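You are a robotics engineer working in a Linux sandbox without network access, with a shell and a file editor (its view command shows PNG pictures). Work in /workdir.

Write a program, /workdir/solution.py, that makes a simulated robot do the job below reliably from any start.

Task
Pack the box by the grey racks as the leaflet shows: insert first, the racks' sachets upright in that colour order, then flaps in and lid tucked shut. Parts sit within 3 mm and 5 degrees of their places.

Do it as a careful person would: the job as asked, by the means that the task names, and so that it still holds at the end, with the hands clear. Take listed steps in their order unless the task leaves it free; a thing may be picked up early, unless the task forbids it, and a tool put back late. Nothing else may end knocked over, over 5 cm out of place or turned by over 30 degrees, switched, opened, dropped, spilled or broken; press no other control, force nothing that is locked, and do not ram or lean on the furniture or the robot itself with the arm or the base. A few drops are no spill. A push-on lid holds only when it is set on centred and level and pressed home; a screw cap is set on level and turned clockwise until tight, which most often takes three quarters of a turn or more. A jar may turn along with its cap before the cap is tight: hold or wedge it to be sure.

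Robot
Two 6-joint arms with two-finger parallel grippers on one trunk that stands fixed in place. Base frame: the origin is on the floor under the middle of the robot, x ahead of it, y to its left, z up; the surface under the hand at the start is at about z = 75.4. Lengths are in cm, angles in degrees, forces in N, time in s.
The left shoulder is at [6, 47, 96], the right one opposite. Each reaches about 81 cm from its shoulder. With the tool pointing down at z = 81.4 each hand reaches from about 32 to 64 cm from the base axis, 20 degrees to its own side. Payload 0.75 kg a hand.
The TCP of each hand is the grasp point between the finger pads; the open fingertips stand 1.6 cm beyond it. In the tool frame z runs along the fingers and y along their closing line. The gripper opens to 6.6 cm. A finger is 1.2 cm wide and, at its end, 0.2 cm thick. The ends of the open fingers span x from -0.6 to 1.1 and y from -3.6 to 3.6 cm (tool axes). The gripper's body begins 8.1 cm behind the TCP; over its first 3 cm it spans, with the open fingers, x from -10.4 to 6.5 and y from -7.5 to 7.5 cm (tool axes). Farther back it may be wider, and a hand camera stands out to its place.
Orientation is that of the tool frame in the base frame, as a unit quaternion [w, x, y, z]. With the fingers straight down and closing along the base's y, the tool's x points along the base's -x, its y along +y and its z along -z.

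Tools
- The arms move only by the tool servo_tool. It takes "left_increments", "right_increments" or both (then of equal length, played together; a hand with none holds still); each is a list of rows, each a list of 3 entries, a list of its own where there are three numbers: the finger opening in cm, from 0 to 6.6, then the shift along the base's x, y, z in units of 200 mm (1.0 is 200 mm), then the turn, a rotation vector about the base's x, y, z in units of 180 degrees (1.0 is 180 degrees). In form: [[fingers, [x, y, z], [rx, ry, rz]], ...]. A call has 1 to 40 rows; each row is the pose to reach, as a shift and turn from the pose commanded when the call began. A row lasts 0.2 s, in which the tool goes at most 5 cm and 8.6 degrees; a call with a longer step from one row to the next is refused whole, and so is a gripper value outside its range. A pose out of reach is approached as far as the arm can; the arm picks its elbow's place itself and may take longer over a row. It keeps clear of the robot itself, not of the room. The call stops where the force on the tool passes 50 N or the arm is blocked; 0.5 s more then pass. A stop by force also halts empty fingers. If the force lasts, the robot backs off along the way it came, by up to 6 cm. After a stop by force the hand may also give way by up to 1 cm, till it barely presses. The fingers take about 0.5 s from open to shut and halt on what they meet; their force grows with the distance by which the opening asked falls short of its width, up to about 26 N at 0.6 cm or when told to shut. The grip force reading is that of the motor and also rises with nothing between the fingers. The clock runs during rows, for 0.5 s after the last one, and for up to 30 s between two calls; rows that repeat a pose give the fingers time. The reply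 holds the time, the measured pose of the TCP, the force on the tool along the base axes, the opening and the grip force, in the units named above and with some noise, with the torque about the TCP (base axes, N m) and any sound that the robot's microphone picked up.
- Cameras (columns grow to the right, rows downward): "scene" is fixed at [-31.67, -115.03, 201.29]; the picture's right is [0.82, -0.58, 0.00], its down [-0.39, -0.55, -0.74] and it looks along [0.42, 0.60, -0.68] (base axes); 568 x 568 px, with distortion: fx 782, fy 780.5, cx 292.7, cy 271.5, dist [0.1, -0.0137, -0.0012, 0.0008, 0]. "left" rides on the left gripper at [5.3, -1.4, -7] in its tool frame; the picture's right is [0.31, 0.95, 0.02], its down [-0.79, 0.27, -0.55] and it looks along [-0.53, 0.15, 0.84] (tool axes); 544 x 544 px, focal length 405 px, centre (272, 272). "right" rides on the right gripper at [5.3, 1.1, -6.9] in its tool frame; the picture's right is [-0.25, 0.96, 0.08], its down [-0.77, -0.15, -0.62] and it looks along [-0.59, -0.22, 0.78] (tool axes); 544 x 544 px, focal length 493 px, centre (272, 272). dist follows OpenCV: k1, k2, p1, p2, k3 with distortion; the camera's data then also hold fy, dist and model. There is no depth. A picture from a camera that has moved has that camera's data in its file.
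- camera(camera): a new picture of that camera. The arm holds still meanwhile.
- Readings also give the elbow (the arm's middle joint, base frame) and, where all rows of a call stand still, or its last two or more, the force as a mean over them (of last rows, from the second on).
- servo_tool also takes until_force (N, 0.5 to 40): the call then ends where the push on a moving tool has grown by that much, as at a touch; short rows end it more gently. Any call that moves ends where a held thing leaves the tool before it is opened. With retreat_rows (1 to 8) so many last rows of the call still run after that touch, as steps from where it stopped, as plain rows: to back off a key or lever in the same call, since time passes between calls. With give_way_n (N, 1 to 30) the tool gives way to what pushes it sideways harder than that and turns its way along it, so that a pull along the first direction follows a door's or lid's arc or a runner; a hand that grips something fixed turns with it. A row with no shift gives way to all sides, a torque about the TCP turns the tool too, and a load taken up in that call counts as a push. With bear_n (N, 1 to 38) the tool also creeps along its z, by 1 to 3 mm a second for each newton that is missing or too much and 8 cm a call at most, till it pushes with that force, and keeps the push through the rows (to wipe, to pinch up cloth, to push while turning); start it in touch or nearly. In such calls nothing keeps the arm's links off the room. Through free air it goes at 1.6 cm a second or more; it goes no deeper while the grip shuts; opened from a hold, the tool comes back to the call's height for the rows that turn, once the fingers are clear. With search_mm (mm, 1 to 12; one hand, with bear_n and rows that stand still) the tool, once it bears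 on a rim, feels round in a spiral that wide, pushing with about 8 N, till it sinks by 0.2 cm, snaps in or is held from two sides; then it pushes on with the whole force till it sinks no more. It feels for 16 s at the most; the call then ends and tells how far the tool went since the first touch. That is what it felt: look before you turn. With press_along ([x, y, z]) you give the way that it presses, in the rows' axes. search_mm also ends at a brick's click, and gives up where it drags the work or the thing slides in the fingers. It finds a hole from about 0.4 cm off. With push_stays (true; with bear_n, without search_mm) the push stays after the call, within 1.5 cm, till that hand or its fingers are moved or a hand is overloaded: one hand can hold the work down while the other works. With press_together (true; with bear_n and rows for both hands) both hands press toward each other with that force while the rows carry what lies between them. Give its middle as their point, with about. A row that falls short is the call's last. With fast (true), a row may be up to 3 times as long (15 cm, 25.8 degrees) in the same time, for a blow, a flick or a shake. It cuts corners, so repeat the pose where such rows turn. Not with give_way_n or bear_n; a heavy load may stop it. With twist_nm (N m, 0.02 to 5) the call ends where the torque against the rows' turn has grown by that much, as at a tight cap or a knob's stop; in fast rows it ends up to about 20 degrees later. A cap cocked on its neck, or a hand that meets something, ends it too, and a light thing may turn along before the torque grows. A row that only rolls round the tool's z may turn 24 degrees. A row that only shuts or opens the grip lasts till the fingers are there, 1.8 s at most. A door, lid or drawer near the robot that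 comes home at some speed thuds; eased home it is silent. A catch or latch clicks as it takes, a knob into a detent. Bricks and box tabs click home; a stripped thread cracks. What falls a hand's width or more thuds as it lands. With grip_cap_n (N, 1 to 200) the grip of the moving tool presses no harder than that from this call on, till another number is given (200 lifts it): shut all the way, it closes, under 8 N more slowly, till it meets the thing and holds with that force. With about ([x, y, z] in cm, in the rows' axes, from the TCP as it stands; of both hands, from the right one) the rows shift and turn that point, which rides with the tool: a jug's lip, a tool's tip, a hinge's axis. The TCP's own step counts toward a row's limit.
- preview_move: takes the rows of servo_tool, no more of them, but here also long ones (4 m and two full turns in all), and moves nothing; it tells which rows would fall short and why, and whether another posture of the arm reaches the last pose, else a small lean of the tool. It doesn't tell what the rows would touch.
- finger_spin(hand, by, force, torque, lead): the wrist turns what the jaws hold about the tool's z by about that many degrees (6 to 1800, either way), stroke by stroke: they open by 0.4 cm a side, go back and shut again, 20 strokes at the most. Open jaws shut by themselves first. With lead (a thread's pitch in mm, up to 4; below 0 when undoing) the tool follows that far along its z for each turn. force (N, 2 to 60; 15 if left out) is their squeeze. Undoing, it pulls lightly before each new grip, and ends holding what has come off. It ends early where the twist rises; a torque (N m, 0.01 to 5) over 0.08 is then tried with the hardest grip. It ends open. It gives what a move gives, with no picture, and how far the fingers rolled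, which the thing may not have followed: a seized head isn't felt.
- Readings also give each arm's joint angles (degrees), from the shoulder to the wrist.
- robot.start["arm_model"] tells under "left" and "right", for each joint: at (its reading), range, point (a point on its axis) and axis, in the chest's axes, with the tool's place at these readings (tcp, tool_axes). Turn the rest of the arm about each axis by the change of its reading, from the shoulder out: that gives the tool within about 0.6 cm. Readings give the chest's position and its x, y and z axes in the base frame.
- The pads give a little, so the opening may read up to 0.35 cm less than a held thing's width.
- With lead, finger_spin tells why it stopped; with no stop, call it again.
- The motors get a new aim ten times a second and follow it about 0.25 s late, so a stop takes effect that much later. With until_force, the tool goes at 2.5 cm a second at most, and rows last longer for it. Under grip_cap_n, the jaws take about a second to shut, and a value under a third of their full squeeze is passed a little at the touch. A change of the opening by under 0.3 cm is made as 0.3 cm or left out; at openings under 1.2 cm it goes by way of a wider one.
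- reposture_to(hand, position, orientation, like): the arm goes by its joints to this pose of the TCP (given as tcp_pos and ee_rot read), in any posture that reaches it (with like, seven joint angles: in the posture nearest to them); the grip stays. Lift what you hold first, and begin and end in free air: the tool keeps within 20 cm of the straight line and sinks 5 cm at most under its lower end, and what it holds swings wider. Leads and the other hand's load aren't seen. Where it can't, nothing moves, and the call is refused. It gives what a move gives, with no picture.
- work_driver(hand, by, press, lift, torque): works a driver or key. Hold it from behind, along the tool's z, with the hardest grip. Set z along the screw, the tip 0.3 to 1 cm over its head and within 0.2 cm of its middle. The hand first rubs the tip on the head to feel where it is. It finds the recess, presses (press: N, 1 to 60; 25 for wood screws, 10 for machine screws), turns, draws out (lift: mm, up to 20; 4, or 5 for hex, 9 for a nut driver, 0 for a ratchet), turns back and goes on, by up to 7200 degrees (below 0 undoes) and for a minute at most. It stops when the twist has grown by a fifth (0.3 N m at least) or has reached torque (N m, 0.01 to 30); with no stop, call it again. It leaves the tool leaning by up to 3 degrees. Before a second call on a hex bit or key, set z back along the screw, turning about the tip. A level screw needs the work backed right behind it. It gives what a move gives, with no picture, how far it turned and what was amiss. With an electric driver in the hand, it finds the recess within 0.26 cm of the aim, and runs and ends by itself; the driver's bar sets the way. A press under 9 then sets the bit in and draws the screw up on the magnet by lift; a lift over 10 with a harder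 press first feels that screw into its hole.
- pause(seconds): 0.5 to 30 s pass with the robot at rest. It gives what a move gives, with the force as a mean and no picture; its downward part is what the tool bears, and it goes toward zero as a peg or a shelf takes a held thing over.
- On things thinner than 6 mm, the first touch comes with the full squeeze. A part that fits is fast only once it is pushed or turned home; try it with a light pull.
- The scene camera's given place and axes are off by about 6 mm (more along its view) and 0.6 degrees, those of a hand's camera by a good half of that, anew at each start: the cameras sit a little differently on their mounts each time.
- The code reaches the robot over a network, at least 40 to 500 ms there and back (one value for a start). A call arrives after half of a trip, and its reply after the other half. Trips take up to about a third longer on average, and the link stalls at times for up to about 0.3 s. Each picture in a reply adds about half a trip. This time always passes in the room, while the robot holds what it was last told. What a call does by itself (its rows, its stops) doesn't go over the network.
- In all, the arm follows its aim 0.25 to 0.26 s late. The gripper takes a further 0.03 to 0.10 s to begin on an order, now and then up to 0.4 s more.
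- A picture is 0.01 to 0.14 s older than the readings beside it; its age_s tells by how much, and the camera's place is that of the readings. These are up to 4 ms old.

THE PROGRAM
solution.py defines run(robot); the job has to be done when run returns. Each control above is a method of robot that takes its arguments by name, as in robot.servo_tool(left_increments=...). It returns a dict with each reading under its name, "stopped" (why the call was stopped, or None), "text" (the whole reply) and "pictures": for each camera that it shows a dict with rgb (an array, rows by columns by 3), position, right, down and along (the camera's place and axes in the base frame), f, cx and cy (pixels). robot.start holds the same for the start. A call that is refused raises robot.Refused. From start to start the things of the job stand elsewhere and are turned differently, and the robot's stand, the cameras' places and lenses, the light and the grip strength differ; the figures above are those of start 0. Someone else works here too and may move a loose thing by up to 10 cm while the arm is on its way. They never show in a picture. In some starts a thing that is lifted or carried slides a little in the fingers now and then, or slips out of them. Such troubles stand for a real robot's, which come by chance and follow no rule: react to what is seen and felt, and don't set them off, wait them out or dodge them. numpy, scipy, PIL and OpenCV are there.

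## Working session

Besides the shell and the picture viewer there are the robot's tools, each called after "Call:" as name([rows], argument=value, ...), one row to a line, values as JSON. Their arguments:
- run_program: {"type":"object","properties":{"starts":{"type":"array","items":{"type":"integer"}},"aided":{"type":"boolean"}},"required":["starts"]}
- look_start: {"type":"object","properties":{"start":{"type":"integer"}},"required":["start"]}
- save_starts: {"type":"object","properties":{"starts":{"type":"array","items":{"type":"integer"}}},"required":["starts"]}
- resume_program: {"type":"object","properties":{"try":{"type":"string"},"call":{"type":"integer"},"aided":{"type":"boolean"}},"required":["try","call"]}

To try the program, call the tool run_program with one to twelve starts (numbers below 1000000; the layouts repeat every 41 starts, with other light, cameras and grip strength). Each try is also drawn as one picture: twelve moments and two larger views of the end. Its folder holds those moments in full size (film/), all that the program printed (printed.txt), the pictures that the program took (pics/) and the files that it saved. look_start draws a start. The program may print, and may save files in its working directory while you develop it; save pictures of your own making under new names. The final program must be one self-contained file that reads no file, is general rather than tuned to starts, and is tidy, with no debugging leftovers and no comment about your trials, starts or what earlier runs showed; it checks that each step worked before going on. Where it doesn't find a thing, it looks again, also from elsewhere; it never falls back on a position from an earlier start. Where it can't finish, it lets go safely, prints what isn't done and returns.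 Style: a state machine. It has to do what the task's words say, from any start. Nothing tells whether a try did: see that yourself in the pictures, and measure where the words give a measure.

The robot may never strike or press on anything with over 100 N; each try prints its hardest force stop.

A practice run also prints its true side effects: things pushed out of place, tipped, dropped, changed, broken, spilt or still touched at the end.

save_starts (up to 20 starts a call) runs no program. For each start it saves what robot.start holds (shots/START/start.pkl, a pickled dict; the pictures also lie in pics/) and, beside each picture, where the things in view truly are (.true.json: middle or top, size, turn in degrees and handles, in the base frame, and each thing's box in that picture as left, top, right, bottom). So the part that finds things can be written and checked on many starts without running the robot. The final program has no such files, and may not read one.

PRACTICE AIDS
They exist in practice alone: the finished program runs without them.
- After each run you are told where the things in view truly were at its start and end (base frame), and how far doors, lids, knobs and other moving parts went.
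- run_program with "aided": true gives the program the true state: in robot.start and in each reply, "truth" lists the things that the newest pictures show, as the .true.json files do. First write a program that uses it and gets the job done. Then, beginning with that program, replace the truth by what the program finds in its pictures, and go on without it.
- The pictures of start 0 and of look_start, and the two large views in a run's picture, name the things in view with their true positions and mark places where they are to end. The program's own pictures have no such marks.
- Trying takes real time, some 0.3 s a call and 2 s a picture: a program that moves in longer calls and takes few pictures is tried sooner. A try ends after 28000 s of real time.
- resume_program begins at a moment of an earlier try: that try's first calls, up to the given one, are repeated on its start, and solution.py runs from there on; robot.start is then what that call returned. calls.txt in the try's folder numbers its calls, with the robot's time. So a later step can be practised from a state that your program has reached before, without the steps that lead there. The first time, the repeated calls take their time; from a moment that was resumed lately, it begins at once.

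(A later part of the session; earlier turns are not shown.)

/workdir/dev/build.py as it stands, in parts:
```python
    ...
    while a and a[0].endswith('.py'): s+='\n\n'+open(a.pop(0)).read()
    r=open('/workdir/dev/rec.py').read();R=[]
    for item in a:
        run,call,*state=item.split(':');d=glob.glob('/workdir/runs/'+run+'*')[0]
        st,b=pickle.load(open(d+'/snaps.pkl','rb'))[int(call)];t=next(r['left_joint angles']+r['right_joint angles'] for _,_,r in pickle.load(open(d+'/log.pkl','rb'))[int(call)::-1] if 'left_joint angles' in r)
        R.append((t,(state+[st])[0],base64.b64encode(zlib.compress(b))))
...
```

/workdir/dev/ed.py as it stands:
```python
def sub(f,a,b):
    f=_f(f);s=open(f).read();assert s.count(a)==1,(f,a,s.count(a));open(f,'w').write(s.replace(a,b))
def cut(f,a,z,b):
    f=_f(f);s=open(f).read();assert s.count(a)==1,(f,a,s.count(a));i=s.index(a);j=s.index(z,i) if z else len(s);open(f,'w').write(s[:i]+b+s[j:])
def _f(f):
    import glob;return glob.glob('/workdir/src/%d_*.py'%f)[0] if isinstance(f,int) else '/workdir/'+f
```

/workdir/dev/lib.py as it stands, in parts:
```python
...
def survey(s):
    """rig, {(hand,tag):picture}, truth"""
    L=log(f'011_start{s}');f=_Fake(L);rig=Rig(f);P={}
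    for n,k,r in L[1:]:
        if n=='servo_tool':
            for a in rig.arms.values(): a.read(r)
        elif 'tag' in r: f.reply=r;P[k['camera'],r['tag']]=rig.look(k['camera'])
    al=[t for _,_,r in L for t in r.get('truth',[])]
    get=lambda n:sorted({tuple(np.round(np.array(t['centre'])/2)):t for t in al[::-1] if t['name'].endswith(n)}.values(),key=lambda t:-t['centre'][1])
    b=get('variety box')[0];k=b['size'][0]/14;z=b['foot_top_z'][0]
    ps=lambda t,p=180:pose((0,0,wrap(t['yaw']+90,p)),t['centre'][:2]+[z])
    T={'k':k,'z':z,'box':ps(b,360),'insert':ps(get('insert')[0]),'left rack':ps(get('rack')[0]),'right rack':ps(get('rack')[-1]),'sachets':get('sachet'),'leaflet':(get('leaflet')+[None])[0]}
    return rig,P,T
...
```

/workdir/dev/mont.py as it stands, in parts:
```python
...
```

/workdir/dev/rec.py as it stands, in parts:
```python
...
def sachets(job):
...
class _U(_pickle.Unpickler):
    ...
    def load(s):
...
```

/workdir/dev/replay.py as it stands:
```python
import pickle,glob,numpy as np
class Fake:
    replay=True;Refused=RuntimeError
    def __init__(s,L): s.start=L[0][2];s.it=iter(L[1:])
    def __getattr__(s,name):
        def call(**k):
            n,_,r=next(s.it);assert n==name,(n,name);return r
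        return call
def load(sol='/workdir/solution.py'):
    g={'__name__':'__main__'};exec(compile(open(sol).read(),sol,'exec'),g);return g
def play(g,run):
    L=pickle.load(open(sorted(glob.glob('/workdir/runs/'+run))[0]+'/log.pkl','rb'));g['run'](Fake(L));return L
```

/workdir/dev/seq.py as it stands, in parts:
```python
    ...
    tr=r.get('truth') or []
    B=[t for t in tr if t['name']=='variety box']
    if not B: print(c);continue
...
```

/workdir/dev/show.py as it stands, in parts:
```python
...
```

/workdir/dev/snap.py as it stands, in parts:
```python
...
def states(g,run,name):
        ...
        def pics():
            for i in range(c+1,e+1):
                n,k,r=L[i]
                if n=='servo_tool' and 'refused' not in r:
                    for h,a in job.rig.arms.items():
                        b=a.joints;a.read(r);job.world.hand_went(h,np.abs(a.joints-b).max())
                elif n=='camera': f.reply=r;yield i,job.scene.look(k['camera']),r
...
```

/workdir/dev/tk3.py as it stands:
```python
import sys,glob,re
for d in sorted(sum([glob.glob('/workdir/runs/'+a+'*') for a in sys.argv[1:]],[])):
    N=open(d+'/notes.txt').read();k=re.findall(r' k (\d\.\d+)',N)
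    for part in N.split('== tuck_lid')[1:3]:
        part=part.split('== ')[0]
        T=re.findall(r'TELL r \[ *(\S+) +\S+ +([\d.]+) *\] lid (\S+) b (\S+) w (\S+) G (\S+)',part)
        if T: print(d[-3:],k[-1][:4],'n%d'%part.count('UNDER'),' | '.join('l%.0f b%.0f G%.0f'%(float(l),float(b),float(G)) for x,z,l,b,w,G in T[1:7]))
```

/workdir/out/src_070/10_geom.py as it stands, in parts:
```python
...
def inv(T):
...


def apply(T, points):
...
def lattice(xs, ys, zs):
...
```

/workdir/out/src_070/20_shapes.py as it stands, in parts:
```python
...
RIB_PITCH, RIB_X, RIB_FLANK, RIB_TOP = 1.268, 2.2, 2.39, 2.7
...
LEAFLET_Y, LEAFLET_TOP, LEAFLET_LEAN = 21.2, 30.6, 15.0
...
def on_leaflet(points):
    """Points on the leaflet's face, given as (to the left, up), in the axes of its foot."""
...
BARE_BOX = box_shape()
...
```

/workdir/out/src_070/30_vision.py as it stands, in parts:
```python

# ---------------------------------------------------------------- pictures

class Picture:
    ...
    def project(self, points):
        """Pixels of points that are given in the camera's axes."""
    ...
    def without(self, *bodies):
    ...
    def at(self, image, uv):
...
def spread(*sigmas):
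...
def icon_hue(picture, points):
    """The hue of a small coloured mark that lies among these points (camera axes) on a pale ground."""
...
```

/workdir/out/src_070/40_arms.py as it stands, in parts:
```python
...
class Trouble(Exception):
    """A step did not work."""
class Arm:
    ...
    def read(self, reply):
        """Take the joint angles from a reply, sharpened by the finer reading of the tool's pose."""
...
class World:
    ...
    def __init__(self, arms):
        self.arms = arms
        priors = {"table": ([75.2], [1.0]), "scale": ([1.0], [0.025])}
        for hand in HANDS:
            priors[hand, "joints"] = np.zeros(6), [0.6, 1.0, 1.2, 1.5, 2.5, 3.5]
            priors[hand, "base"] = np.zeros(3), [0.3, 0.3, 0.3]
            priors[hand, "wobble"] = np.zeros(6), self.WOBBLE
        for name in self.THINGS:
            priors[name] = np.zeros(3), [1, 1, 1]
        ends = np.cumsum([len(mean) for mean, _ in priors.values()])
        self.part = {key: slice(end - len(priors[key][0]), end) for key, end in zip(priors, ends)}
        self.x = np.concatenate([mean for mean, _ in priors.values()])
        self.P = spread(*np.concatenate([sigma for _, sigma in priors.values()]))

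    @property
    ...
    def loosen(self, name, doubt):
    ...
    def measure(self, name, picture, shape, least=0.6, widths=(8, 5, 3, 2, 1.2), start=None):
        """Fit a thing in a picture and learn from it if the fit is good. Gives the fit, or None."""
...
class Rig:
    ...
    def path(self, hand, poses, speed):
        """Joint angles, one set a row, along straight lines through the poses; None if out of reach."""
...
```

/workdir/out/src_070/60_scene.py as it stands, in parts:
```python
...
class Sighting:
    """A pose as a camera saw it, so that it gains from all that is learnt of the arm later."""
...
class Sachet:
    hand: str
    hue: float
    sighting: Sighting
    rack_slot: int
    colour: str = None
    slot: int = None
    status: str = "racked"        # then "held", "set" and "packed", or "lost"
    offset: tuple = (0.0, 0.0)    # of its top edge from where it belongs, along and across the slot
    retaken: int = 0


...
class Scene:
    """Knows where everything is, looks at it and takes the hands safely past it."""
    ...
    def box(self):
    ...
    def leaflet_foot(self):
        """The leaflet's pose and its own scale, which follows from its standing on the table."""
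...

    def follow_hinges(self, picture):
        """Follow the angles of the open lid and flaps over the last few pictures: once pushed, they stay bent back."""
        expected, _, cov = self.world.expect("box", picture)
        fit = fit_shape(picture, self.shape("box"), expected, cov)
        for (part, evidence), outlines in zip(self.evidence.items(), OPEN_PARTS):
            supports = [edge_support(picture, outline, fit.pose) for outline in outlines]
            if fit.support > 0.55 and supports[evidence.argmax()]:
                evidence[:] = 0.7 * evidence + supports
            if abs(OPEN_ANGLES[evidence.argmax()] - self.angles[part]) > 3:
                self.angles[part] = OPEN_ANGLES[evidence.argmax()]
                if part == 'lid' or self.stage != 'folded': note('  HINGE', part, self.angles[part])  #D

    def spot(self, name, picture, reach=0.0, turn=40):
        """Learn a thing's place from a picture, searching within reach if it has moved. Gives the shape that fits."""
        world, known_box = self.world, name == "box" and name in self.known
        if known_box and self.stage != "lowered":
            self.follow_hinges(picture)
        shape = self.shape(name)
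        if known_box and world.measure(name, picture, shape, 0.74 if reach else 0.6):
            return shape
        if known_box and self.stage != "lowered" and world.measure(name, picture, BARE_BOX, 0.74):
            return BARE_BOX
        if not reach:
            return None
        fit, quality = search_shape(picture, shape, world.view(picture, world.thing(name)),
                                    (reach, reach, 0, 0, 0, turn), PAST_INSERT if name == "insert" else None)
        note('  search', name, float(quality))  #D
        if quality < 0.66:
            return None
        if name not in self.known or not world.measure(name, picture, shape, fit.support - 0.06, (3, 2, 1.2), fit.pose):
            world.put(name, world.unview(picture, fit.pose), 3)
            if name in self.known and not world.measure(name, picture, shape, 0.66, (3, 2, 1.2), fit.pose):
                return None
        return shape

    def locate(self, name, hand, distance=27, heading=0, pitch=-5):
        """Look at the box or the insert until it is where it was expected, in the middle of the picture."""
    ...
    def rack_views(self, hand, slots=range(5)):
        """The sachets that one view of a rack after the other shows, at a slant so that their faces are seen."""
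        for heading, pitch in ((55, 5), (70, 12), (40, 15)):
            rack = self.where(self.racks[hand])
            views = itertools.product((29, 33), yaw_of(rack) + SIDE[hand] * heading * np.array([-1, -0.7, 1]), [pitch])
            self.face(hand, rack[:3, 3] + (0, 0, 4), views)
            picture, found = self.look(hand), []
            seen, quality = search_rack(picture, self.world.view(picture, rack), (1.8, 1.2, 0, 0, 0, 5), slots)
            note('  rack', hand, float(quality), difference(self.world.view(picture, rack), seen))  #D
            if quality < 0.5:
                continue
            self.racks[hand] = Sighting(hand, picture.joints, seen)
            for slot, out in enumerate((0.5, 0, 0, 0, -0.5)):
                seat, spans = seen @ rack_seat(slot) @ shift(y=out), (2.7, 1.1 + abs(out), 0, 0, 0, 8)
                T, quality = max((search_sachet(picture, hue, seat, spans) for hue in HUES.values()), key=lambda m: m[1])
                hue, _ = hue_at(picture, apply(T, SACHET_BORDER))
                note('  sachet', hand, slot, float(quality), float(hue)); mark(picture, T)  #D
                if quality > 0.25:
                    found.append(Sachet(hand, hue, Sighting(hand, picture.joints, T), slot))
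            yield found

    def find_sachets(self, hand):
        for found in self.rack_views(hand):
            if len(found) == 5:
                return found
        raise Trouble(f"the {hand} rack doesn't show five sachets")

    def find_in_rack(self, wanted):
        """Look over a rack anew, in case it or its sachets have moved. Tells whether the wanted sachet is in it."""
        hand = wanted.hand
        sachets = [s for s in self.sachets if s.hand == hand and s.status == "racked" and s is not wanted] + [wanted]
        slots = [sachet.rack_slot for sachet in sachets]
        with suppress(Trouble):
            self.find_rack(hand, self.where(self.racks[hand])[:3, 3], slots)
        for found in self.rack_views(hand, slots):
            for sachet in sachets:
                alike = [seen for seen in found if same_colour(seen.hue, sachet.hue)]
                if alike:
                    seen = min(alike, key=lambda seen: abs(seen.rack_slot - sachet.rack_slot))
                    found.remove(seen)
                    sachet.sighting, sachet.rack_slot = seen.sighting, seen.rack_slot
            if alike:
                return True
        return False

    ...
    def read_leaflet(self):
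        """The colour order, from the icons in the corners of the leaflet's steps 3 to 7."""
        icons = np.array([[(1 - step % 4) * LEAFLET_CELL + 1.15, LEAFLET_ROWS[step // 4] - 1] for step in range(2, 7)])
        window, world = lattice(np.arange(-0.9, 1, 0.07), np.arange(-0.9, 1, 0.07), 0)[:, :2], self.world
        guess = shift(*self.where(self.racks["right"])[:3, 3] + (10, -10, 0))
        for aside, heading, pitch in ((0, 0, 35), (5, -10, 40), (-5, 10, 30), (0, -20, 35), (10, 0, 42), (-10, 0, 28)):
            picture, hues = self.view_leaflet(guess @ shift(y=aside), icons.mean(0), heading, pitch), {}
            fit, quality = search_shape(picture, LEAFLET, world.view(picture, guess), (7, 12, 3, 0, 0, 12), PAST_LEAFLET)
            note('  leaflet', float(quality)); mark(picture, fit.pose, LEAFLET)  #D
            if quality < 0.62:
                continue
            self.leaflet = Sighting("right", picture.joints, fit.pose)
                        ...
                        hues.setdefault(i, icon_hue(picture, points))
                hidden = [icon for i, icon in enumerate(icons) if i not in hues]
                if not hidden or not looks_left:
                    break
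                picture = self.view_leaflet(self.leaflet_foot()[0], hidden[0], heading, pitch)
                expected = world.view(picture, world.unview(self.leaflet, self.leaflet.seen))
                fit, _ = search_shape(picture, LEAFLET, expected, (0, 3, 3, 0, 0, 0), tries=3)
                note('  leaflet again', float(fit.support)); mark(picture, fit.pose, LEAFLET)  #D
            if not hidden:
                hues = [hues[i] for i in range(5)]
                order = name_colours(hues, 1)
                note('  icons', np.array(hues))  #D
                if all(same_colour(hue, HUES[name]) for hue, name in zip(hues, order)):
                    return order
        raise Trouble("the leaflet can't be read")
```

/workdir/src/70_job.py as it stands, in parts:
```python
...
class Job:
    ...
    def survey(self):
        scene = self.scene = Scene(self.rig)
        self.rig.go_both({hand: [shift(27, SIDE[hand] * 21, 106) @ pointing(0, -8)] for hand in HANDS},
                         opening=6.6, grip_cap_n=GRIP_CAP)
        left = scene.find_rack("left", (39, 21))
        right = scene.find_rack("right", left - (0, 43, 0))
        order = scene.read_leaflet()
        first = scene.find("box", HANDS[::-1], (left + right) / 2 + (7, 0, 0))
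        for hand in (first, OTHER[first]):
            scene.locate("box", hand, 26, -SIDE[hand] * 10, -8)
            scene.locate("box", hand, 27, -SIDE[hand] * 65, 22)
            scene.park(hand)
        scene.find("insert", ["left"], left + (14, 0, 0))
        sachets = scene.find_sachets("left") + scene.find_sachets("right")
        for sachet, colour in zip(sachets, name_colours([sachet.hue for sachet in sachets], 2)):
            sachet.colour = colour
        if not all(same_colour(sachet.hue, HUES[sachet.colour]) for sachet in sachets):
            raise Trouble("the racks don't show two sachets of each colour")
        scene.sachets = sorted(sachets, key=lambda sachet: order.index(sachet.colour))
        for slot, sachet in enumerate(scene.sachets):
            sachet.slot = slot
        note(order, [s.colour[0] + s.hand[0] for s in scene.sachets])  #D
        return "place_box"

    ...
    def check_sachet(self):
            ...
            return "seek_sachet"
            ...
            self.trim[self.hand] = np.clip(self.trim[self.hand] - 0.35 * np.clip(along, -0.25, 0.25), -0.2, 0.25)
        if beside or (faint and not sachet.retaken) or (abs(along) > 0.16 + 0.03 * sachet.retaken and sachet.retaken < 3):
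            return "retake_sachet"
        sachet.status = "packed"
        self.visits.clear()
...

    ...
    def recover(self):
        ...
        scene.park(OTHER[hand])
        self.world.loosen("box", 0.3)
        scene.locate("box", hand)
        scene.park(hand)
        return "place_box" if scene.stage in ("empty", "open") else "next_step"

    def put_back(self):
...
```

```bash
cd /workdir && cat > /tmp/e.py <<'E'
exec(open('/workdir/dev/ed.py').read())
sub(40,'''        self.x = np.concatenate([mean for mean, _ in priors.values()])
        self.P = spread(*np.concatenate([sigma for _, sigma in priors.values()]))
''','''        self.prior = [np.concatenate(column) for column in zip(*priors.values())]
        self.forget()

    def forget(self):
        mean, sigmas = self.prior
        self.x, self.P = mean.copy(), spread(*sigmas)

    def doubt_all(self):
        self.P += spread(*0.25 * self.prior[1])
''')
sub(60,'''    def follow_hinges(self, picture):''','''    def past_leaflet(self, picture):
        """The picture without the leaflet, if the camera looks along that toward the box."""
        foot, scale = self.leaflet_foot()
        seen = inv(self.world.camera(picture)) @ foot
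        face = apply(seen, scale * on_leaflet(lattice(np.linspace(-LEAFLET_Y, LEAFLET_Y, 9), np.linspace(0, LEAFLET_TOP, 7), 0)[:, :2]))
        ahead = face[face[:, 2] > 3]
        between = inv(seen)[1, 3] < LEAFLET_Y < (inv(foot) @ self.box)[1, 3]
        return picture.without(ahead) if between and len(ahead) else picture

    def follow_hinges(self, picture):''')
sub(60,'''        if known_box and self.stage != "lowered":
            self.follow_hinges(picture)
''','''        if name == "box":
            picture = self.past_leaflet(picture)
        if known_box and self.stage != "lowered":
            self.follow_hinges(picture)
''')
sub(60,'''        if known_box and self.stage != "lowered" and world.measure(name, picture, BARE_BOX, 0.74):
''','''        surveyed = bool(self.sachets)    # until then the arms are too little known to go by the walls alone
        if known_box and surveyed and self.stage != "lowered" and world.measure(name, picture, BARE_BOX, 0.74):
''')
sub(70,'''        scene = self.scene = Scene(self.rig)
        self.rig.go_both''','''        scene = self.scene = Scene(self.rig)
        self.world.forget()
        self.rig.go_both''')
sub(70,'''        self.world.loosen("box", 0.3)
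        scene.locate("box", hand)
''','''        self.world.loosen("box", 0.3)
        if self.visits["recover"] % 4 == 0:
            self.world.doubt_all()
        scene.locate("box", hand)
''')
sub(70,'''        if beside or (faint and not sachet.retaken) or (abs(along) > 0.16 + 0.03 * sachet.retaken and sachet.retaken < 3):
            return "retake_sachet"
''','''        finger_room = not sachet.slot or RIB_PITCH + scene.sachets[sachet.slot - 1].offset[1] - across > 0.68
        off_centre = abs(along) > 0.16 + 0.03 * sachet.retaken
        if beside or (faint and not sachet.retaken) or (off_centre and finger_room and sachet.retaken < 3):
            return "retake_sachet"
''')
E
python3 /tmp/e.py; python3 dev/build.py; cd dev; cat > /tmp/t.py <<'E'
import sys; sys.path.insert(0,'/workdir/dev')
from snap import *
g=load()
for run in sys.argv[1:]:
  d=sorted(glob.glob('/workdir/runs/'+run))[0];L=pickle.load(open(d+'/log.pkl','rb'))
  class R:
    Refused=RuntimeError;start=L[0][2];i=0
    def nxt(s,n):
        s.i+=1
        while L[s.i][0]!=n: s.i+=1
        return L[s.i][2]
    def camera(s,camera):
        r=s.nxt('camera'); assert camera in r['pictures'],'diverged'; return r
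    def servo_tool(s,**k): return s.nxt('servo_tool')
  g['_REC']=rec=g['_Rec'](R());job=g['Job'](rec)
  try: job.survey()
  except Exception as e: print(repr(e))
  print('\n'.join(l for l in rec.lines if 'box' in l))
E
python3 /tmp/t.py 071_start308 067_start252 | cut -c1-150
```

```text
Trouble("the right rack doesn't show five sachets")
[16 23s]   search box 0.82
[18 26s]   search box 0.80
[20 28s]   measure box right 0.80 450 [-0.21  0.12 -0.94 -1.13 -1.59  0.56] -> [53.13 -4.82  4.84] z 74.60 k 0.992
[22 31s]   measure box right 0.82 341 [-0.2   0.19 -0.12 -0.07  0.41  0.21] -> [53.13 -4.59  5.34] z 74.55 k 0.987
[25 39s]   measure box left FAIL -> [53.13 -4.59  5.34] z 74.55 k 0.987
[25 39s]   search box 0.85
[25 39s]   measure box left 0.88 382 [-0.02  0.48 -0.86  0.19  2.23  0.53] -> [53.68 -4.83  4.72] z 74.53 k 0.988
[27 42s]   measure box left 0.89 411 [ 0.26 -0.03  0.32 -0.64 -0.39  0.41] -> [53.5  -4.65  5.15] z 74.68 k 0.986
Trouble("the racks don't show two sachets of each colour")
[18 23s]   search box 0.72
[20 27s]   search box 0.77
[22 30s]   measure box right FAIL -> [49.51  1.55 15.45] z 75.20 k 1.000
[22 30s]   search box 0.75
[22 30s]   measure box right 0.85 438 [ 0.07  0.23  1.77 -2.46 -1.22 -0.22] -> [48.71  2.7  12.89] z 75.81 k 1.011
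[24 33s]   measure box right 0.83 416 [ 0.3  -0.54 -0.02 -0.39  0.1  -0.25] -> [48.76  2.7  13.49] z 76.05 k 1.029
[27 41s]   measure box left 0.87 398 [ 0.21 -0.12 -0.19  0.68  1.04  0.12] -> [49.35  2.21 12.96] z 76.17 k 1.028
[29 44s]   measure box left 0.89 398 [ 0.1   0.06 -0.01 -0.1  -0.26  0.08] -> [49.29  2.27 13.07] z 76.15 k 1.029
```

```bash
cd /workdir && cat > /tmp/e.py <<'E'
exec(open('/workdir/dev/ed.py').read())
sub(60,'''        if known_box and world.measure(name, picture, shape, 0.74 if reach else 0.6):
            return shape
        surveyed = bool(self.sachets)    # until then the arms are too little known to go by the walls alone
''','''        surveyed = bool(self.sachets)    # until then the arms are so little known that a fair fit may be a wrong one
        if known_box and world.measure(name, picture, shape, 0.82 if not surveyed else 0.74 if reach else 0.6):
            return shape
''')
E
python3 /tmp/e.py; python3 dev/build.py; cat > dev/resurvey.py <<'E'
import sys,re; sys.path.insert(0,'/workdir/dev')
from snap import *
g=load();V='-v' in sys.argv
for d in [d for run in sys.argv[1:] for d in sorted(glob.glob('/workdir/runs/'+run+'*'))]:
  L=pickle.load(open(d+'/log.pkl','rb'))
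  class R:
    Refused=RuntimeError;start=L[0][2];i=0
    def nxt(s,n):
        s.i+=1
        assert L[s.i][0]==n,'diverged %d'%s.i
        return L[s.i][2]
    def camera(s,camera):
        r=s.nxt('camera'); assert camera in r['pictures'],'diverged'; return r
    def servo_tool(s,**k): return s.nxt('servo_tool')
  g['_REC']=rec=g['_Rec'](R());job=g['Job'](rec);err=''
  try: job.survey()
  except Exception as e: err=repr(e)
  b=[t for t in L[0][2]['truth'] if t['name']=='variety box'][0]
  if V: print('\n'.join(rec.lines))
  print(d[-12:],[l.split()[5] for l in rec.lines if 'measure box' in l],'k %.3f true %.3f z %.2f true %.1f'%(job.world.scale,b['size'][0]/14,job.world.table,b['foot_top_z'][0]),err,flush=True)
E
cd dev; python3 resurvey.py 067_start252 -v | tail -22 | cut -c1-150; (python3 resurvey.py 071 064 > /tmp/a.txt & python3 resurvey.py 067 062 > /tmp/b.txt; wait; cat /tmp/a.txt /tmp/b.txt | tr -d "',")
```

```text
[29 44s]   measure box left 0.89 398 [ 0.1   0.06 -0.01 -0.1  -0.26  0.08] -> [49.29  2.27 13.07] z 76.15 k 1.029
[33 52s]   search insert 0.82
[35 55s]   search insert 0.83
[37 59s]   rack left 0.76 [-0.6  0.6  0.  -0.  -0.  -5. ]
[37 59s]   sachet left 0 0.69 48.12
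[37 59s]   sachet left 1 0.22 -69.73
[37 59s]   sachet left 2 0.60 -88.64
[37 59s]   sachet left 3 0.64 108.41
[37 59s]   sachet left 4 0.78 105.47
[39 61s]   rack left 0.78 [ 0.  0. -0. -0. -0. -0.]
[39 61s]   sachet left 0 0.89 49.26
[39 61s]   sachet left 1 0.27 38.86
[39 61s]   sachet left 2 0.72 -88.58
[39 61s]   sachet left 3 0.68 108.11
[39 61s]   sachet left 4 0.83 105.56
[41 64s]   rack right 0.76 [ 0.  0.  0.  0. -0.  0.]
[41 64s]   sachet right 0 0.83 22.15
[41 64s]   sachet right 1 0.69 -2.15
[41 64s]   sachet right 2 0.85 24.24
[41 64s]   sachet right 3 0.68 44.90
[41 64s]   sachet right 4 0.60 -5.08
067_start252 ['FAIL', '0.85', '0.83', '0.87', '0.89'] k 1.029 true 1.029 z 76.15 true 76.0 Trouble("the racks don't show two sachets of each colour")
071_start247 [FAIL 0.80 0.86 0.87 0.88] k 1.003 true 1.007 z 75.26 true 75.1 
071_start298 [0.86 0.88 0.88 0.90] k 0.992 true 0.993 z 74.77 true 74.7 
071_start300 [0.90 0.89 0.86 FAIL 0.87 0.88] k 0.971 true 0.971 z 75.00 true 75.0 
071_start301 [0.84 0.88 0.87 0.90] k 0.982 true 0.986 z 75.46 true 75.3 
071_start302 [0.89 0.89 0.88 0.87] k 0.986 true 0.993 z 75.52 true 75.6 
071_start303 [0.87 0.88 0.87 0.89] k 0.956 true 0.964 z 74.98 true 74.5 
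071_start304 [0.89 0.87 0.86 0.90] k 1.003 true 1.007 z 75.19 true 74.9 
071_start305 [0.88 0.90 0.86 0.90] k 0.959 true 0.957 z 75.50 true 75.2 
071_start306 [0.85 0.83 0.87 0.87] k 1.011 true 1.021 z 74.32 true 74.1 
071_start307 [0.88 FAIL 0.81 0.90 0.86] k 0.958 true 0.964 z 75.23 true 75.2 
071_start308 [FAIL 0.80 FAIL 0.82 FAIL 0.88 0.89] k 0.986 true 0.993 z 74.68 true 74.3 AssertionError(diverged 29)
071_start309 [0.90 0.89 0.89 FAIL 0.81 0.85] k 1.024 true 1.036 z 75.52 true 75.1 
064_start233 [0.82 0.87 0.89 0.89] k 0.965 true 0.971 z 75.16 true 75.0 
064_start235 [0.87 FAIL 0.82 0.86 0.88] k 1.008 true 1.014 z 74.96 true 74.8 
064_start237 [0.88 0.87 0.86 0.86] k 0.996 true 1.007 z 74.38 true 74.3 
064_start239 [0.84 0.84 0.82 0.88] k 0.967 true 0.971 z 75.66 true 75.6 
064_start241 [0.88 0.85 FAIL 0.88 0.91] k 1.009 true 1.029 z 74.84 true 74.4 
064_start242 [0.86 0.86 0.85 0.86] k 0.992 true 1.000 z 75.24 true 74.8 
064_start243 [0.84 0.89 0.85 0.88] k 1.024 true 1.029 z 75.23 true 74.9 
064_start244 [0.86 0.89 0.84 0.89] k 1.035 true 1.036 z 74.19 true 74.0 
064_start250 [0.87 0.89 0.86 0.87] k 0.972 true 0.971 z 74.43 true 74.6 
064_start258 [0.86 0.89 0.83 0.86] k 0.972 true 0.971 z 74.93 true 75.3 
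064_start259 [0.87 0.87 0.87 FAIL 0.87 0.85] k 0.975 true 0.971 z 74.93 true 75.0 
064_start261 [0.87 0.88 0.86 0.84] k 0.988 true 0.993 z 75.63 true 75.6 
067_start246 [0.85 0.89 FAIL 0.88 0.88] k 1.013 true 1.007 z 75.17 true 75.3 
067_start247 [0.82 0.85 0.87 0.87] k 1.005 true 1.007 z 75.16 true 75.1 
067_start248 [0.85 0.89 0.88 0.90] k 1.002 true 1.007 z 75.53 true 75.3 
067_start249 [0.85 0.88 0.87 0.89 0.90] k 1.010 true 1.014 z 74.59 true 74.8 
067_start251 [0.86 0.89 0.83 0.89] k 0.958 true 0.957 z 75.11 true 75.2 
067_start252 [FAIL 0.85 0.83 0.87 0.89] k 1.029 true 1.029 z 76.15 true 76.0 Trouble("the racks dont show two sachets of each colour")
067_start253 [0.87 0.86 FAIL 0.87 0.87] k 1.007 true 1.021 z 75.77 true 75.2 
067_start254 [0.85 0.86 FAIL 0.90 0.88] k 1.003 true 1.014 z 75.43 true 75.2 
067_start255 [0.85 0.87 FAIL 0.88 0.89] k 0.956 true 0.957 z 75.09 true 75.0 
067_start256 [0.88 0.88 0.85 0.86] k 1.009 true 1.007 z 74.67 true 74.9 
067_start291 [] k 1.000 true 0.971 z 75.20 true 74.6 Trouble("the leaflet cant be read")
067_start299 [FAIL 0.80 0.85 0.85 0.87] k 0.973 true 0.971 z 75.00 true 75.3 
062_start229 [0.84 0.84 FAIL 0.79 0.86] k 0.987 true 0.993 z 75.70 true 75.7 
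062_start230 [0.84 0.85 0.85 0.88] k 0.981 true 0.979 z 75.48 true 75.8 
062_start231 [0.85 0.89 0.85 0.87] k 1.005 true 1.007 z 74.56 true 74.6 
062_start232 [0.86 0.88 FAIL 0.86 0.84] k 1.006 true 1.014 z 74.71 true 74.1 
062_start233 [0.82 0.86 0.89 0.88] k 0.964 true 0.971 z 75.12 true 75.0 
062_start234 [0.89 0.87 0.88 0.90] k 0.999 true 1.007 z 74.77 true 74.5 
062_start235 [0.86 0.85 0.85 0.88] k 1.006 true 1.014 z 75.04 true 74.8 
062_start236 [0.87 0.89 FAIL 0.80 0.84] k 1.017 true 1.036 z 74.57 true 74.3 
062_start237 [0.87 0.87 0.85 0.87] k 0.998 true 1.007 z 74.47 true 74.3 
062_start238 [0.83 0.86 0.86 0.88] k 0.987 true 0.986 z 75.28 true 75.5 
062_start239 [0.83 0.83 0.82 0.87] k 0.968 true 0.971 z 75.59 true 75.6 
062_start240 [0.85 0.86 0.89 0.87] k 1.000 true 1.007 z 74.90 true 74.7 
```

```bash
cd /workdir && head -32 runs/067_start291/notes.txt | cut -c1-120; python3 dev/show.py 067_start291 3 400 11 13 15; cp out/m.png /tmp/a.png; python3 dev/show.py 067_start252 3 400 37 39 374; python3 -c "
import cv2,numpy as np
cv2.imwrite('out/m.png',np.vstack([cv2.imread('/tmp/a.png'),cv2.imread('out/m.png')]))"; grep -n "def icon_hue" -A14 src/*.py | cut -d- -f3-; grep -n "^HUES" src/*.py
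```

```text
[0 0s] == survey
[3 3s]   rack left 0.81 [48.  21.6 75.2]
[5 6s]   rack left 0.81 [47.4 21.6 75.2]
[7 8s]   rack right 0.64 [ 46.2 -14.8  75.2]
[9 10s]   rack right 0.78 [ 46.2  -15.38  75.2 ]
[11 13s]   leaflet 0.75
[13 16s]   leaflet again 0.85
[15 20s]   leaflet again 0.84
[15 20s]   icons [ 24.3   48.54 109.33   7.01 328.17]
[17 22s]   leaflet 0.76
[19 25s]   leaflet again 0.86
[19 25s]   icons [ 25.02  48.28 107.72   8.92 332.68]
[21 27s]   leaflet 0.74
[23 29s]   leaflet again 0.85
[25 33s]   leaflet again 0.81
[25 33s]   icons [ 25.18  48.8  108.99   8.72 344.52]
[27 35s]   leaflet 0.77
[27 35s]   icons [ 24.88  49.64 106.07   7.19  34.75]
[29 38s]   leaflet 0.72
[31 41s]   leaflet again 0.87
[33 43s]   leaflet again 0.85
[33 43s]   icons [ 24.27  49.15 108.75   6.58   7.73]
[35 45s]   leaflet 0.68
[37 48s]   leaflet again 0.82
[39 50s]   leaflet again 0.83
[39 50s]   icons [ 25.13  48.91 110.42   7.81 344.84]
[39 50s] TROUBLE the leaflet can't be read
[39 50s] == recover
[39 50s] == survey
[42 54s]   rack left 0.81 [48.  21.6 75.2]
[44 57s]   rack left 0.80 [46.8  22.18 75.2 ]
[46 59s]   rack right 0.64 [ 46.2  -14.82  75.2 ]
src/30_vision.py:327:def icon_hue(picture, points):
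    """The hue of a small coloured mark that lies among these points (camera axes) on a pale ground."""
    pixels = picture.at(picture.rgb, picture.project(points)) / picture.white
    chroma = np.log(pixels + 0.1) - np.log(pixels + 0.1).mean(1, keepdims=True)
    mark = pixels[np.argsort(norm(chroma - np.median(chroma, axis=0)))[-len(points) // 25:]].mean(0)
    mark /= np.median(pixels, axis=0) ** 0.75
    return cv2.cvtColor(mark[None, None], cv2.COLOR_RGB2HSV)[0, 0, 0]
src/20_shapes.py:14:HUES = {"red": 1, "orange": 23, "yellow": 48, "green": 105, "purple": -78}
```

View /workdir/out/m.png

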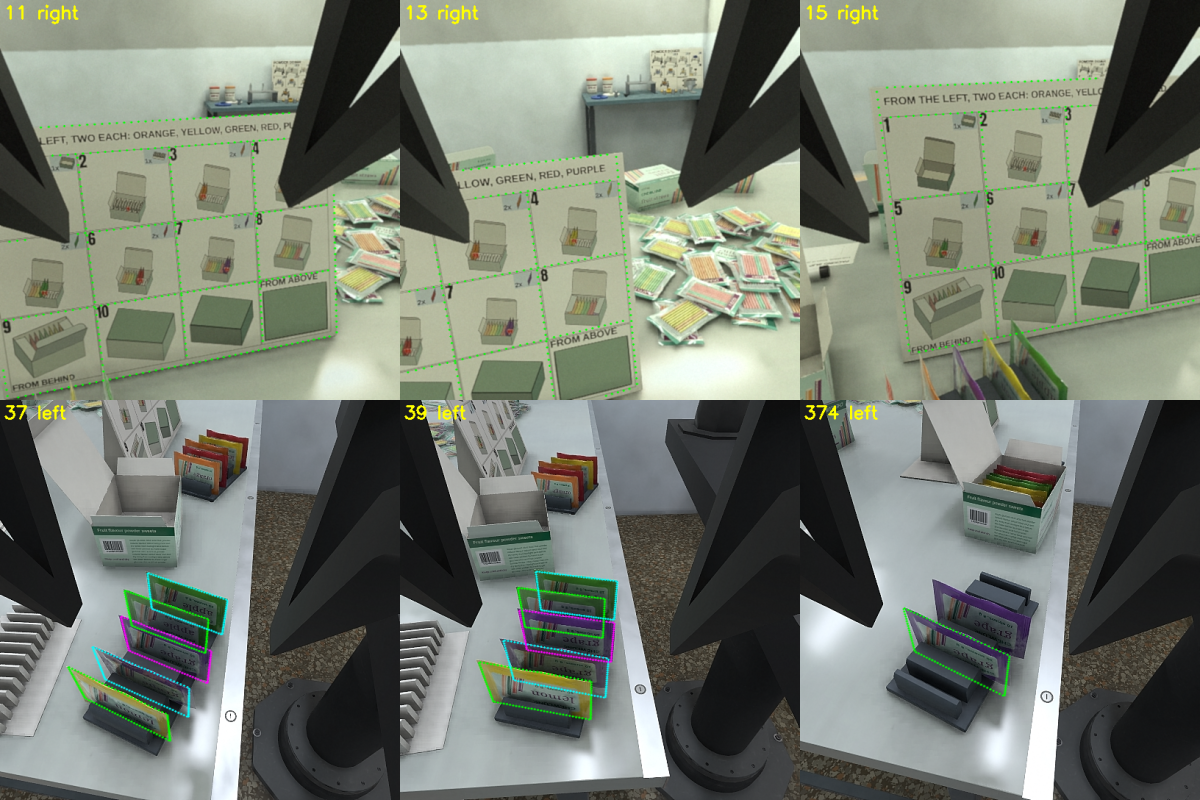

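```bash
cd /workdir/dev && cat > icons.py <<'E'
import sys; sys.path.insert(0,'/workdir/dev')
from snap import *
g=load();out=[];orig=g['icon_hue']
class Stop(Exception): pass
for d in [d for run in sys.argv[2:] for d in sorted(glob.glob('/workdir/runs/'+run+'*'))]:
  try: L=pickle.load(open(d+'/log.pkl','rb'))
  except Exception: continue
  class R:
    Refused=RuntimeError;start=L[0][2];i=0
    def nxt(s,n):
        s.i+=1
        assert L[s.i][0]==n,'diverged %d'%s.i
        return L[s.i][2]
    def camera(s,camera):
        r=s.nxt('camera'); assert camera in r['pictures'],'diverged'; return r
    def servo_tool(s,**k): return s.nxt('servo_tool')
  def spy(picture,points):
    f=sys._getframe(1).f_locals
    out.append(dict(run=d[-12:],i=f['i'],rgb=picture.rgb.astype(np.float16),uv=picture.project(points),white=picture.white,hue=orig(picture,points)))
    o=out[-1];lo=np.maximum(o['uv'].min(0).astype(int)-8,0);hi=o['uv'].max(0).astype(int)+9;o['rgb']=o['rgb'][lo[1]:hi[1],lo[0]:hi[0]].astype(np.float32);o['uv']=o['uv']-lo
    return o['hue']
  g['icon_hue']=spy
  def stop(*a): raise Stop
  g['Scene'].find=stop
  g['_REC']=rec=g['_Rec'](R());job=g['Job'](rec)
  try: job.survey()
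  except Exception as e: pass
pickle.dump(out,open(sys.argv[1],'wb'));print(len(out),len({o['run'] for o in out}))
E
(python3 icons.py /tmp/ic1.pkl 071 064 060 053 > /tmp/a.txt & python3 icons.py /tmp/ic2.pkl 067 062 061 059 056 > /tmp/b.txt; wait; cat /tmp/a.txt /tmp/b.txt)
cat > /tmp/t.py <<'E'
import pickle,numpy as np,cv2
D=pickle.load(open('/tmp/ic1.pkl','rb'))+pickle.load(open('/tmp/ic2.pkl','rb'))
H=[23,48,105,1,-78];w=lambda a:(a+180)%360-180
for i in range(5):
    e=np.array([w(o['hue']-H[i]) for o in D if o['i']==i]);print(i,len(e),np.sort(e)[[0,1,2,len(e)//2,-3,-2,-1]].round())
def patch(o,s=130):
    uv=o['uv'].reshape(28,28,2).astype(np.float32);p=cv2.remap(o['rgb'],uv,None,cv2.INTER_LINEAR).transpose(1,0,2)[::-1,::-1]
    p=cv2.resize(np.clip(p/np.median(p.reshape(-1,3),0)*190,0,255).astype(np.uint8),(s,s),interpolation=cv2.INTER_CUBIC)[...,::-1].copy();cv2.putText(p,'%s %d'%(o['run'][-3:],o['hue']),(2,12),0,0.4,(0,0,0));return p
rows=[np.hstack([patch(o) for o in sorted([o for o in D if o['i']==i],key=lambda o:-abs(w(o['hue']-H[i])))[:20:2]]) for i in range(5)]
cv2.imwrite('/workdir/out/m.png',np.vstack(rows))
E
python3 /tmp/t.py
```

```text
310 36
439 46
0 181 [-110.   -7.   -6.    0.   27.  166.  177.]
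1 93 [-22.  -9.  -4.   0.  37. 121. 154.]
2 103 [-104.   -7.   -7.    1.   10.   16.   19.]
3 200 [-148.  -82.  -79.   -1.   29.   46.  121.]
4 172 [-161.  -12.  -10.    3.  125.  144.  148.]
```

View /workdir/out/m.png

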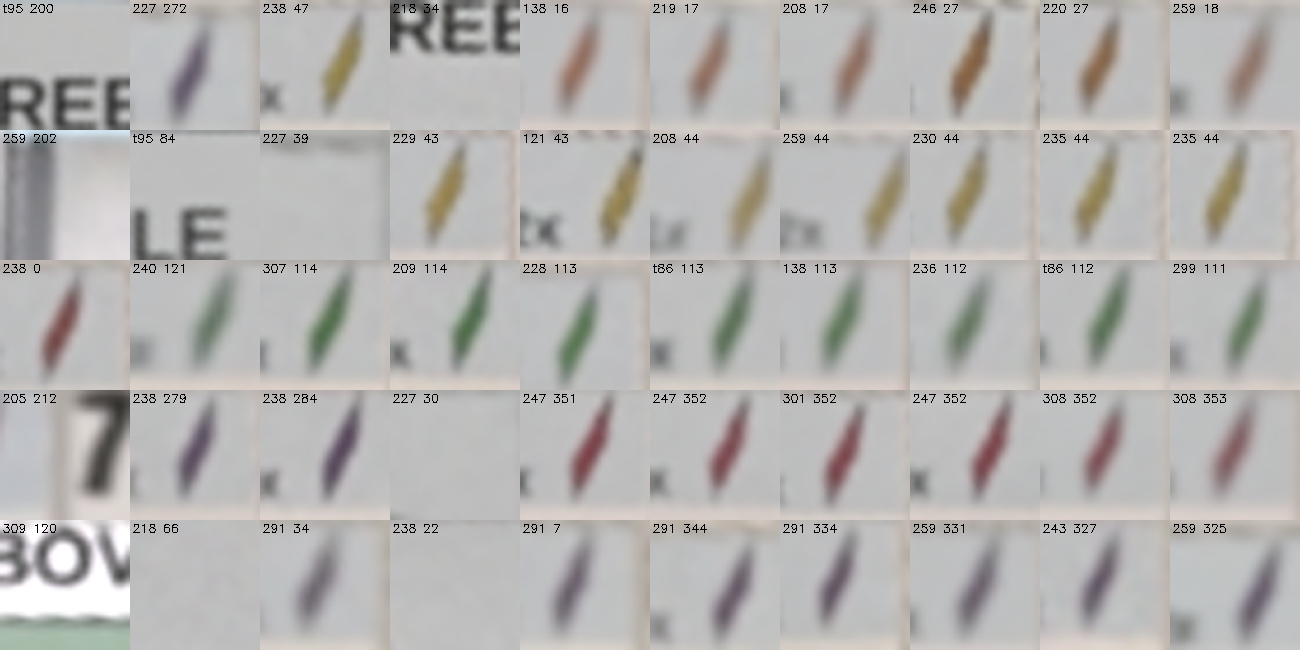

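```bash
cd /workdir/dev && cat > /tmp/t.py <<'E'
import pickle,numpy as np,cv2
D=pickle.load(open('/tmp/ic1.pkl','rb'))+pickle.load(open('/tmp/ic2.pkl','rb'))
D=[o for o in D if o['run'][-3:] not in ('t95','227','238','218','205','309')]
H=[23,48,105,1,-78];w=lambda a:(a+180)%360-180
def hue(o,power,sl,frac):
    uv=np.rint(o['uv'].reshape(28,28,2)[sl].reshape(-1,2)).astype(int);px=o['rgb'][uv[:,1],uv[:,0]]/o['white']
    mark=px[np.argsort(px.sum(1))[:len(px)//frac]].mean(0)/np.median(px,0)**power
    return cv2.cvtColor(np.float32(mark[None,None]),cv2.COLOR_RGB2HSV)[0,0]
for power in (1,0.85,0.75):
  for sl,frac in ((np.s_[1:22,4:24],16),):
    print(power)
    for i in range(5):
        r=np.array([hue(o,power,sl,frac) for o in D if o['i']==i]);e=w(r[:,0]-H[i]);k=[0,1,2,len(e)//2,-3,-2,-1];print('  ',i,len(e),np.sort(e)[k].round(),np.sort(r[:,1])[k].round(2),np.sort(r[:,2])[k].round(2))
E
python3 /tmp/t.py; grep -c "icons" ../runs/06[0-7]*/notes.txt ../runs/071*/notes.txt | grep -v ":[01]$"
```

```text
1
   0 162 [ -7.  -6.  -6.   0.   5.   5. 145.] [0.01 0.23 0.24 0.39 0.51 0.51 0.51] [0.64 0.68 0.68 0.73 0.78 0.78 0.99]
   1 84 [ -5.  -5.  -5.  -1.   3.   3. 177.] [0.05 0.13 0.25 0.38 0.44 0.45 0.47] [0.62 0.63 0.68 0.76 0.8  0.8  0.81]
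   2 93 [-9. -9. -8. -2.  7.  7. 14.] [0.11 0.12 0.12 0.25 0.36 0.37 0.42] [0.54 0.55 0.55 0.6  0.67 0.68 0.69]
   3 178 [-9. -8. -8.  1.  8.  8.  9.] [0.19 0.21 0.21 0.36 0.48 0.48 0.48] [0.59 0.6  0.6  0.65 0.71 0.71 0.72]
   4 153 [-11.  -9.  -8.   6.  22.  22.  99.] [0.06 0.06 0.07 0.18 0.27 0.28 0.35] [0.47 0.47 0.47 0.53 0.63 0.63 0.75]
0.85
   0 162 [ -7.  -6.  -6.   0.   5.   5. 174.] [0.02 0.22 0.24 0.39 0.5  0.51 0.51] [0.62 0.65 0.65 0.71 0.76 0.77 0.97]
   1 84 [ -5.  -5.  -5.  -0.   4.   4. 172.] [0.06 0.13 0.24 0.37 0.44 0.45 0.46] [0.55 0.6  0.67 0.73 0.77 0.77 0.78]
   2 93 [-8. -8. -8. -0.  9.  9. 19.] [0.11 0.12 0.12 0.25 0.35 0.37 0.41] [0.53 0.53 0.53 0.58 0.65 0.67 0.67]
   3 178 [-9. -9. -8.  0.  8.  8.  9.] [0.18 0.2  0.2  0.35 0.47 0.48 0.48] [0.57 0.57 0.57 0.63 0.69 0.69 0.69]
   4 153 [-13. -12. -11.   3.  17.  18.  99.] [0.06 0.07 0.07 0.18 0.27 0.28 0.34] [0.45 0.45 0.45 0.52 0.62 0.62 0.73]
0.75
   0 162 [ -7.  -6.  -6.   0.   5.   5. 178.] [0.02 0.22 0.23 0.38 0.5  0.5  0.51] [0.6  0.62 0.63 0.7  0.74 0.76 0.95]
   1 84 [ -4.  -4.  -4.   0.   4.   4. 170.] [0.07 0.13 0.24 0.37 0.44 0.44 0.46] [0.51 0.58 0.65 0.72 0.76 0.76 0.76]
   2 93 [-8. -7. -7.  1. 10. 11. 22.] [0.11 0.12 0.12 0.25 0.35 0.36 0.41] [0.51 0.52 0.52 0.57 0.64 0.66 0.66]
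   3 178 [-10.  -9.  -9.  -0.   8.   8.   8.] [0.18 0.2  0.2  0.35 0.47 0.48 0.48] [0.54 0.54 0.56 0.61 0.68 0.68 0.68]
   4 153 [-15. -14. -13.   2.  16.  16.  99.] [0.06 0.07 0.08 0.19 0.27 0.28 0.34] [0.43 0.44 0.44 0.52 0.61 0.61 0.71]
../runs/061_start218/notes.txt:2
../runs/062_start238/notes.txt:2
../runs/064_start243/notes.txt:2
../runs/064_start259/notes.txt:3
../runs/067_start291/notes.txt:12
../runs/071_start308/notes.txt:6
```

```bash
cd /workdir && cat > /tmp/e.py <<'E'
exec(open('/workdir/dev/ed.py').read())
cut(30,'def icon_hue(picture, points):',None,'''def icon_hue(picture, points):
    """The hue of a small coloured mark that lies among these points (camera axes) on a pale ground, or None."""
    pixels = picture.at(picture.rgb, picture.project(points)) / picture.white
    mark = pixels[np.argsort(pixels.sum(1))[:len(points) // 16]].mean(0) / np.median(pixels, axis=0) ** 0.85
    hue, saturation, value = cv2.cvtColor(mark[None, None], cv2.COLOR_RGB2HSV)[0, 0]
    return hue if saturation > 0.035 and value < 0.88 else None
''')
sub(60,'lattice(np.arange(-0.9, 1, 0.07), np.arange(-0.9, 1, 0.07), 0)','lattice(np.linspace(-0.83, 0.57, 21), np.linspace(-0.62, 0.71, 20), 0)')
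sub(60,'''            if not hidden:
                hues = [''','''            if not hidden and None not in hues.values():
                hues = [''')
sub(60,'''    rack_slot: int
''','''    rack_slot: int
    clarity: float
''')
sub(60,'Sighting(hand, picture.joints, T), slot))','Sighting(hand, picture.joints, T), slot, quality))')
sub(60,'((55, 5), (70, 12), (40, 15)):','((55, 5), (70, 12), (40, 15), (-50, 10)):')
cut(60,'    def find_sachets(self, hand):','    def find_in_rack','''    def find_sachets(self, hand):
        """A rack's five sachets, each from the view that shows it best: glare may wash one out."""
        seen, best = [], {}
        for found in self.rack_views(hand):
            seen += found
            best = {sachet.rack_slot: sachet for sachet in sorted(seen, key=lambda sachet: sachet.clarity)}
            if sum(sachet.clarity > 0.4 for sachet in best.values()) == 5:
                break
        if len(best) < 5:
            raise Trouble(f"the {hand} rack doesn't show five sachets")
        return [best[slot] for slot in range(5)]

''')
E
tail -12 src/30_vision.py | head -4; python3 /tmp/e.py; tail -8 src/30_vision.py | head -2; python3 dev/build.py; cd dev; python3 resurvey.py 067_start291 071_start30[4-7] 064_start243 -v | grep -E "icons|^0" | cut -c1-170; grep -B8 -A12 "isn't under" ../runs/071_start304/notes.txt | cut -c1-150; python3 tk3.py 071
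```

```text
    names = list(HUES) * each
    cost = np.square(wrap(np.array(hues)[:, None] - [HUES[name] for name in names]))
    return [names[i] for i in linear_sum_assignment(cost)[1]]



[15 20s]   icons [ 24.39  48.48 106.88   7.94 283.15]
067_start291 [] k 1.000 true 0.971 z 75.20 true 74.6 AssertionError('diverged 17')
[15 20s]   icons [ 21.69  45.96 101.65 355.59 277.21]
071_start304 ['0.89', '0.87', '0.86', '0.90'] k 1.003 true 1.007 z 75.19 true 74.9 AssertionError('diverged')
[13 16s]   icons [ 25.    47.91  99.4    1.19 291.97]
071_start305 ['0.88', '0.90', '0.86', '0.90'] k 0.959 true 0.957 z 75.50 true 75.2 
[13 18s]   icons [ 23.27  48.67 106.93   1.62 285.45]
071_start306 ['0.85', '0.83', '0.87', '0.87'] k 1.011 true 1.021 z 74.32 true 74.1 AssertionError('diverged 39')
[13 16s]   icons [ 21.27  46.68 113.03 355.29 271.16]
071_start307 ['0.88', 'FAIL', '0.81', '0.90', '0.86'] k 0.958 true 0.964 z 75.23 true 75.2 AssertionError('diverged')
[15 19s]   icons [ 21.68  46.91 110.15   5.16 293.39]
064_start243 [] k 1.000 true 1.029 z 75.20 true 74.9 AssertionError('diverged 17')
[44 74s]   measure box left 0.89 143 [ 0.03 -0.21 -0.06 -0.2  -0.12 -0.04] -> [47.65 10.55 15.4 ] z 74.95 k 1.006
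[46 77s]   settle l 0 [-0.01 -0.14 -0.05]
[53 90s]   measure box left 0.84 436 [-0.17  0.12  0.02  0.05  0.09  0.25] -> [39.84  8.02 30.26] z 74.94 k 1.006
[54 94s] == take_insert
[56 97s]   search insert 0.84
[56 97s]   measure insert left 0.87 589 [ 0.03  0.11 -0.01  0.24  0.04  0.2 ] -> [48.94 28.88 25.95] z 74.95 k 1.006
[56 97s]   TIGHT travel left 16.53
[58 102s]   measure insert left FAIL -> [48.94 28.88 25.95] z 74.95 k 1.006
[58 102s] TROUBLE the insert isn't under the hand
[58 102s] == recover
[63 111s]   measure box left 0.88 423 [-0.53 -0.36  0.01 -0.17  0.07  0.81] -> [39.56  7.53 31.18] z 74.93 k 1.006
[64 114s] == place_box
[64 114s] == slide_box
[64 114s]   plan left [40.  8.] 30.00
[67 122s]   measure box left 0.87 422 [-0.06 -0.08 -0.01 -0.25  0.08 -0.02] -> [39.55  7.52 31.17] z 74.92 k 1.006
[69 124s]   measure box left 0.90 139 [-0.1  -0.12  0.02 -0.22 -0.1   0.18] -> [39.52  7.46 31.19] z 74.89 k 1.005
[71 127s]   settle l 0 [-0.13 -0.07 -0.18]
[78 139s]   measure box left 0.86 441 [ 0.03 -0.5   0.03  0.04  0.07 -0.27] -> [40.27  7.61 29.75] z 74.89 k 1.006
[79 142s] == take_insert
[81 145s]   search insert 0.83
[81 145s]   measure insert left FAIL -> [48.87 28.92 25.9 ] z 74.89 k 1.006
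247 1.00 n4 l12 b36 G0 | l18 b69 G2 | l10 b98 G1 | l7 b97 G4 | l-0 b90 G0 | l-0 b90 G0
298 0.98 n3 l13 b38 G0 | l18 b76 G2 | l11 b102 G2 | l6 b95 G4 | l-0 b90 G0 | l-0 b90 G0
300 0.97 n2 l16 b39 G0 | l21 b74 G3 | l25 b86 G6 | l30 b39 G0
300 0.97 n4 l11 b39 G0 | l16 b82 G0 | l20 b100 G2 | l10 b99 G3 | l8 b98 G2 | l-0 b90 G0
301 0.98 n4 l13 b39 G0 | l19 b74 G1 | l17 b107 G2 | l6 b95 G0 | l-0 b90 G0 | l-0 b90 G0
302 0.98 n6 l12 b36 G0 | l17 b75 G2 | l11 b87 G1 | l6 b95 G0 | l-0 b90 G0 | l-0 b90 G0
304 1.00 n2 l12 b41 G0 | l18 b65 G4 | l1 b32 G1 | l0 b27 G0 | l17 b40 G0
304 1.00 n4 l14 b40 G0 | l16 b67 G2 | l14 b111 G3 | l6 b95 G4 | l-0 b90 G0 | l-0 b90 G0
305 0.95 n4 l15 b40 G0 | l17 b81 G1 | l11 b96 G2 | l8 b98 G4 | l-0 b90 G0 | l-0 b90 G0
306 1.01 n3 l13 b37 G0 | l19 b84 G2 | l14 b100 G1 | l8 b95 G0 | l-0 b90 G0 | l-0 b90 G0
307 0.95 n5 l14 b39 G0 | l17 b58 G2 | l15 b98 G1 | l10 b101 G2 | l6 b95 G5 | l-0 b90 G0
309 1.02 n3 l14 b38 G0 | l15 b73 G1 | l13 b103 G2 | l8 b98 G3 | l-0 b90 G0 | l-0 b90 G0
```

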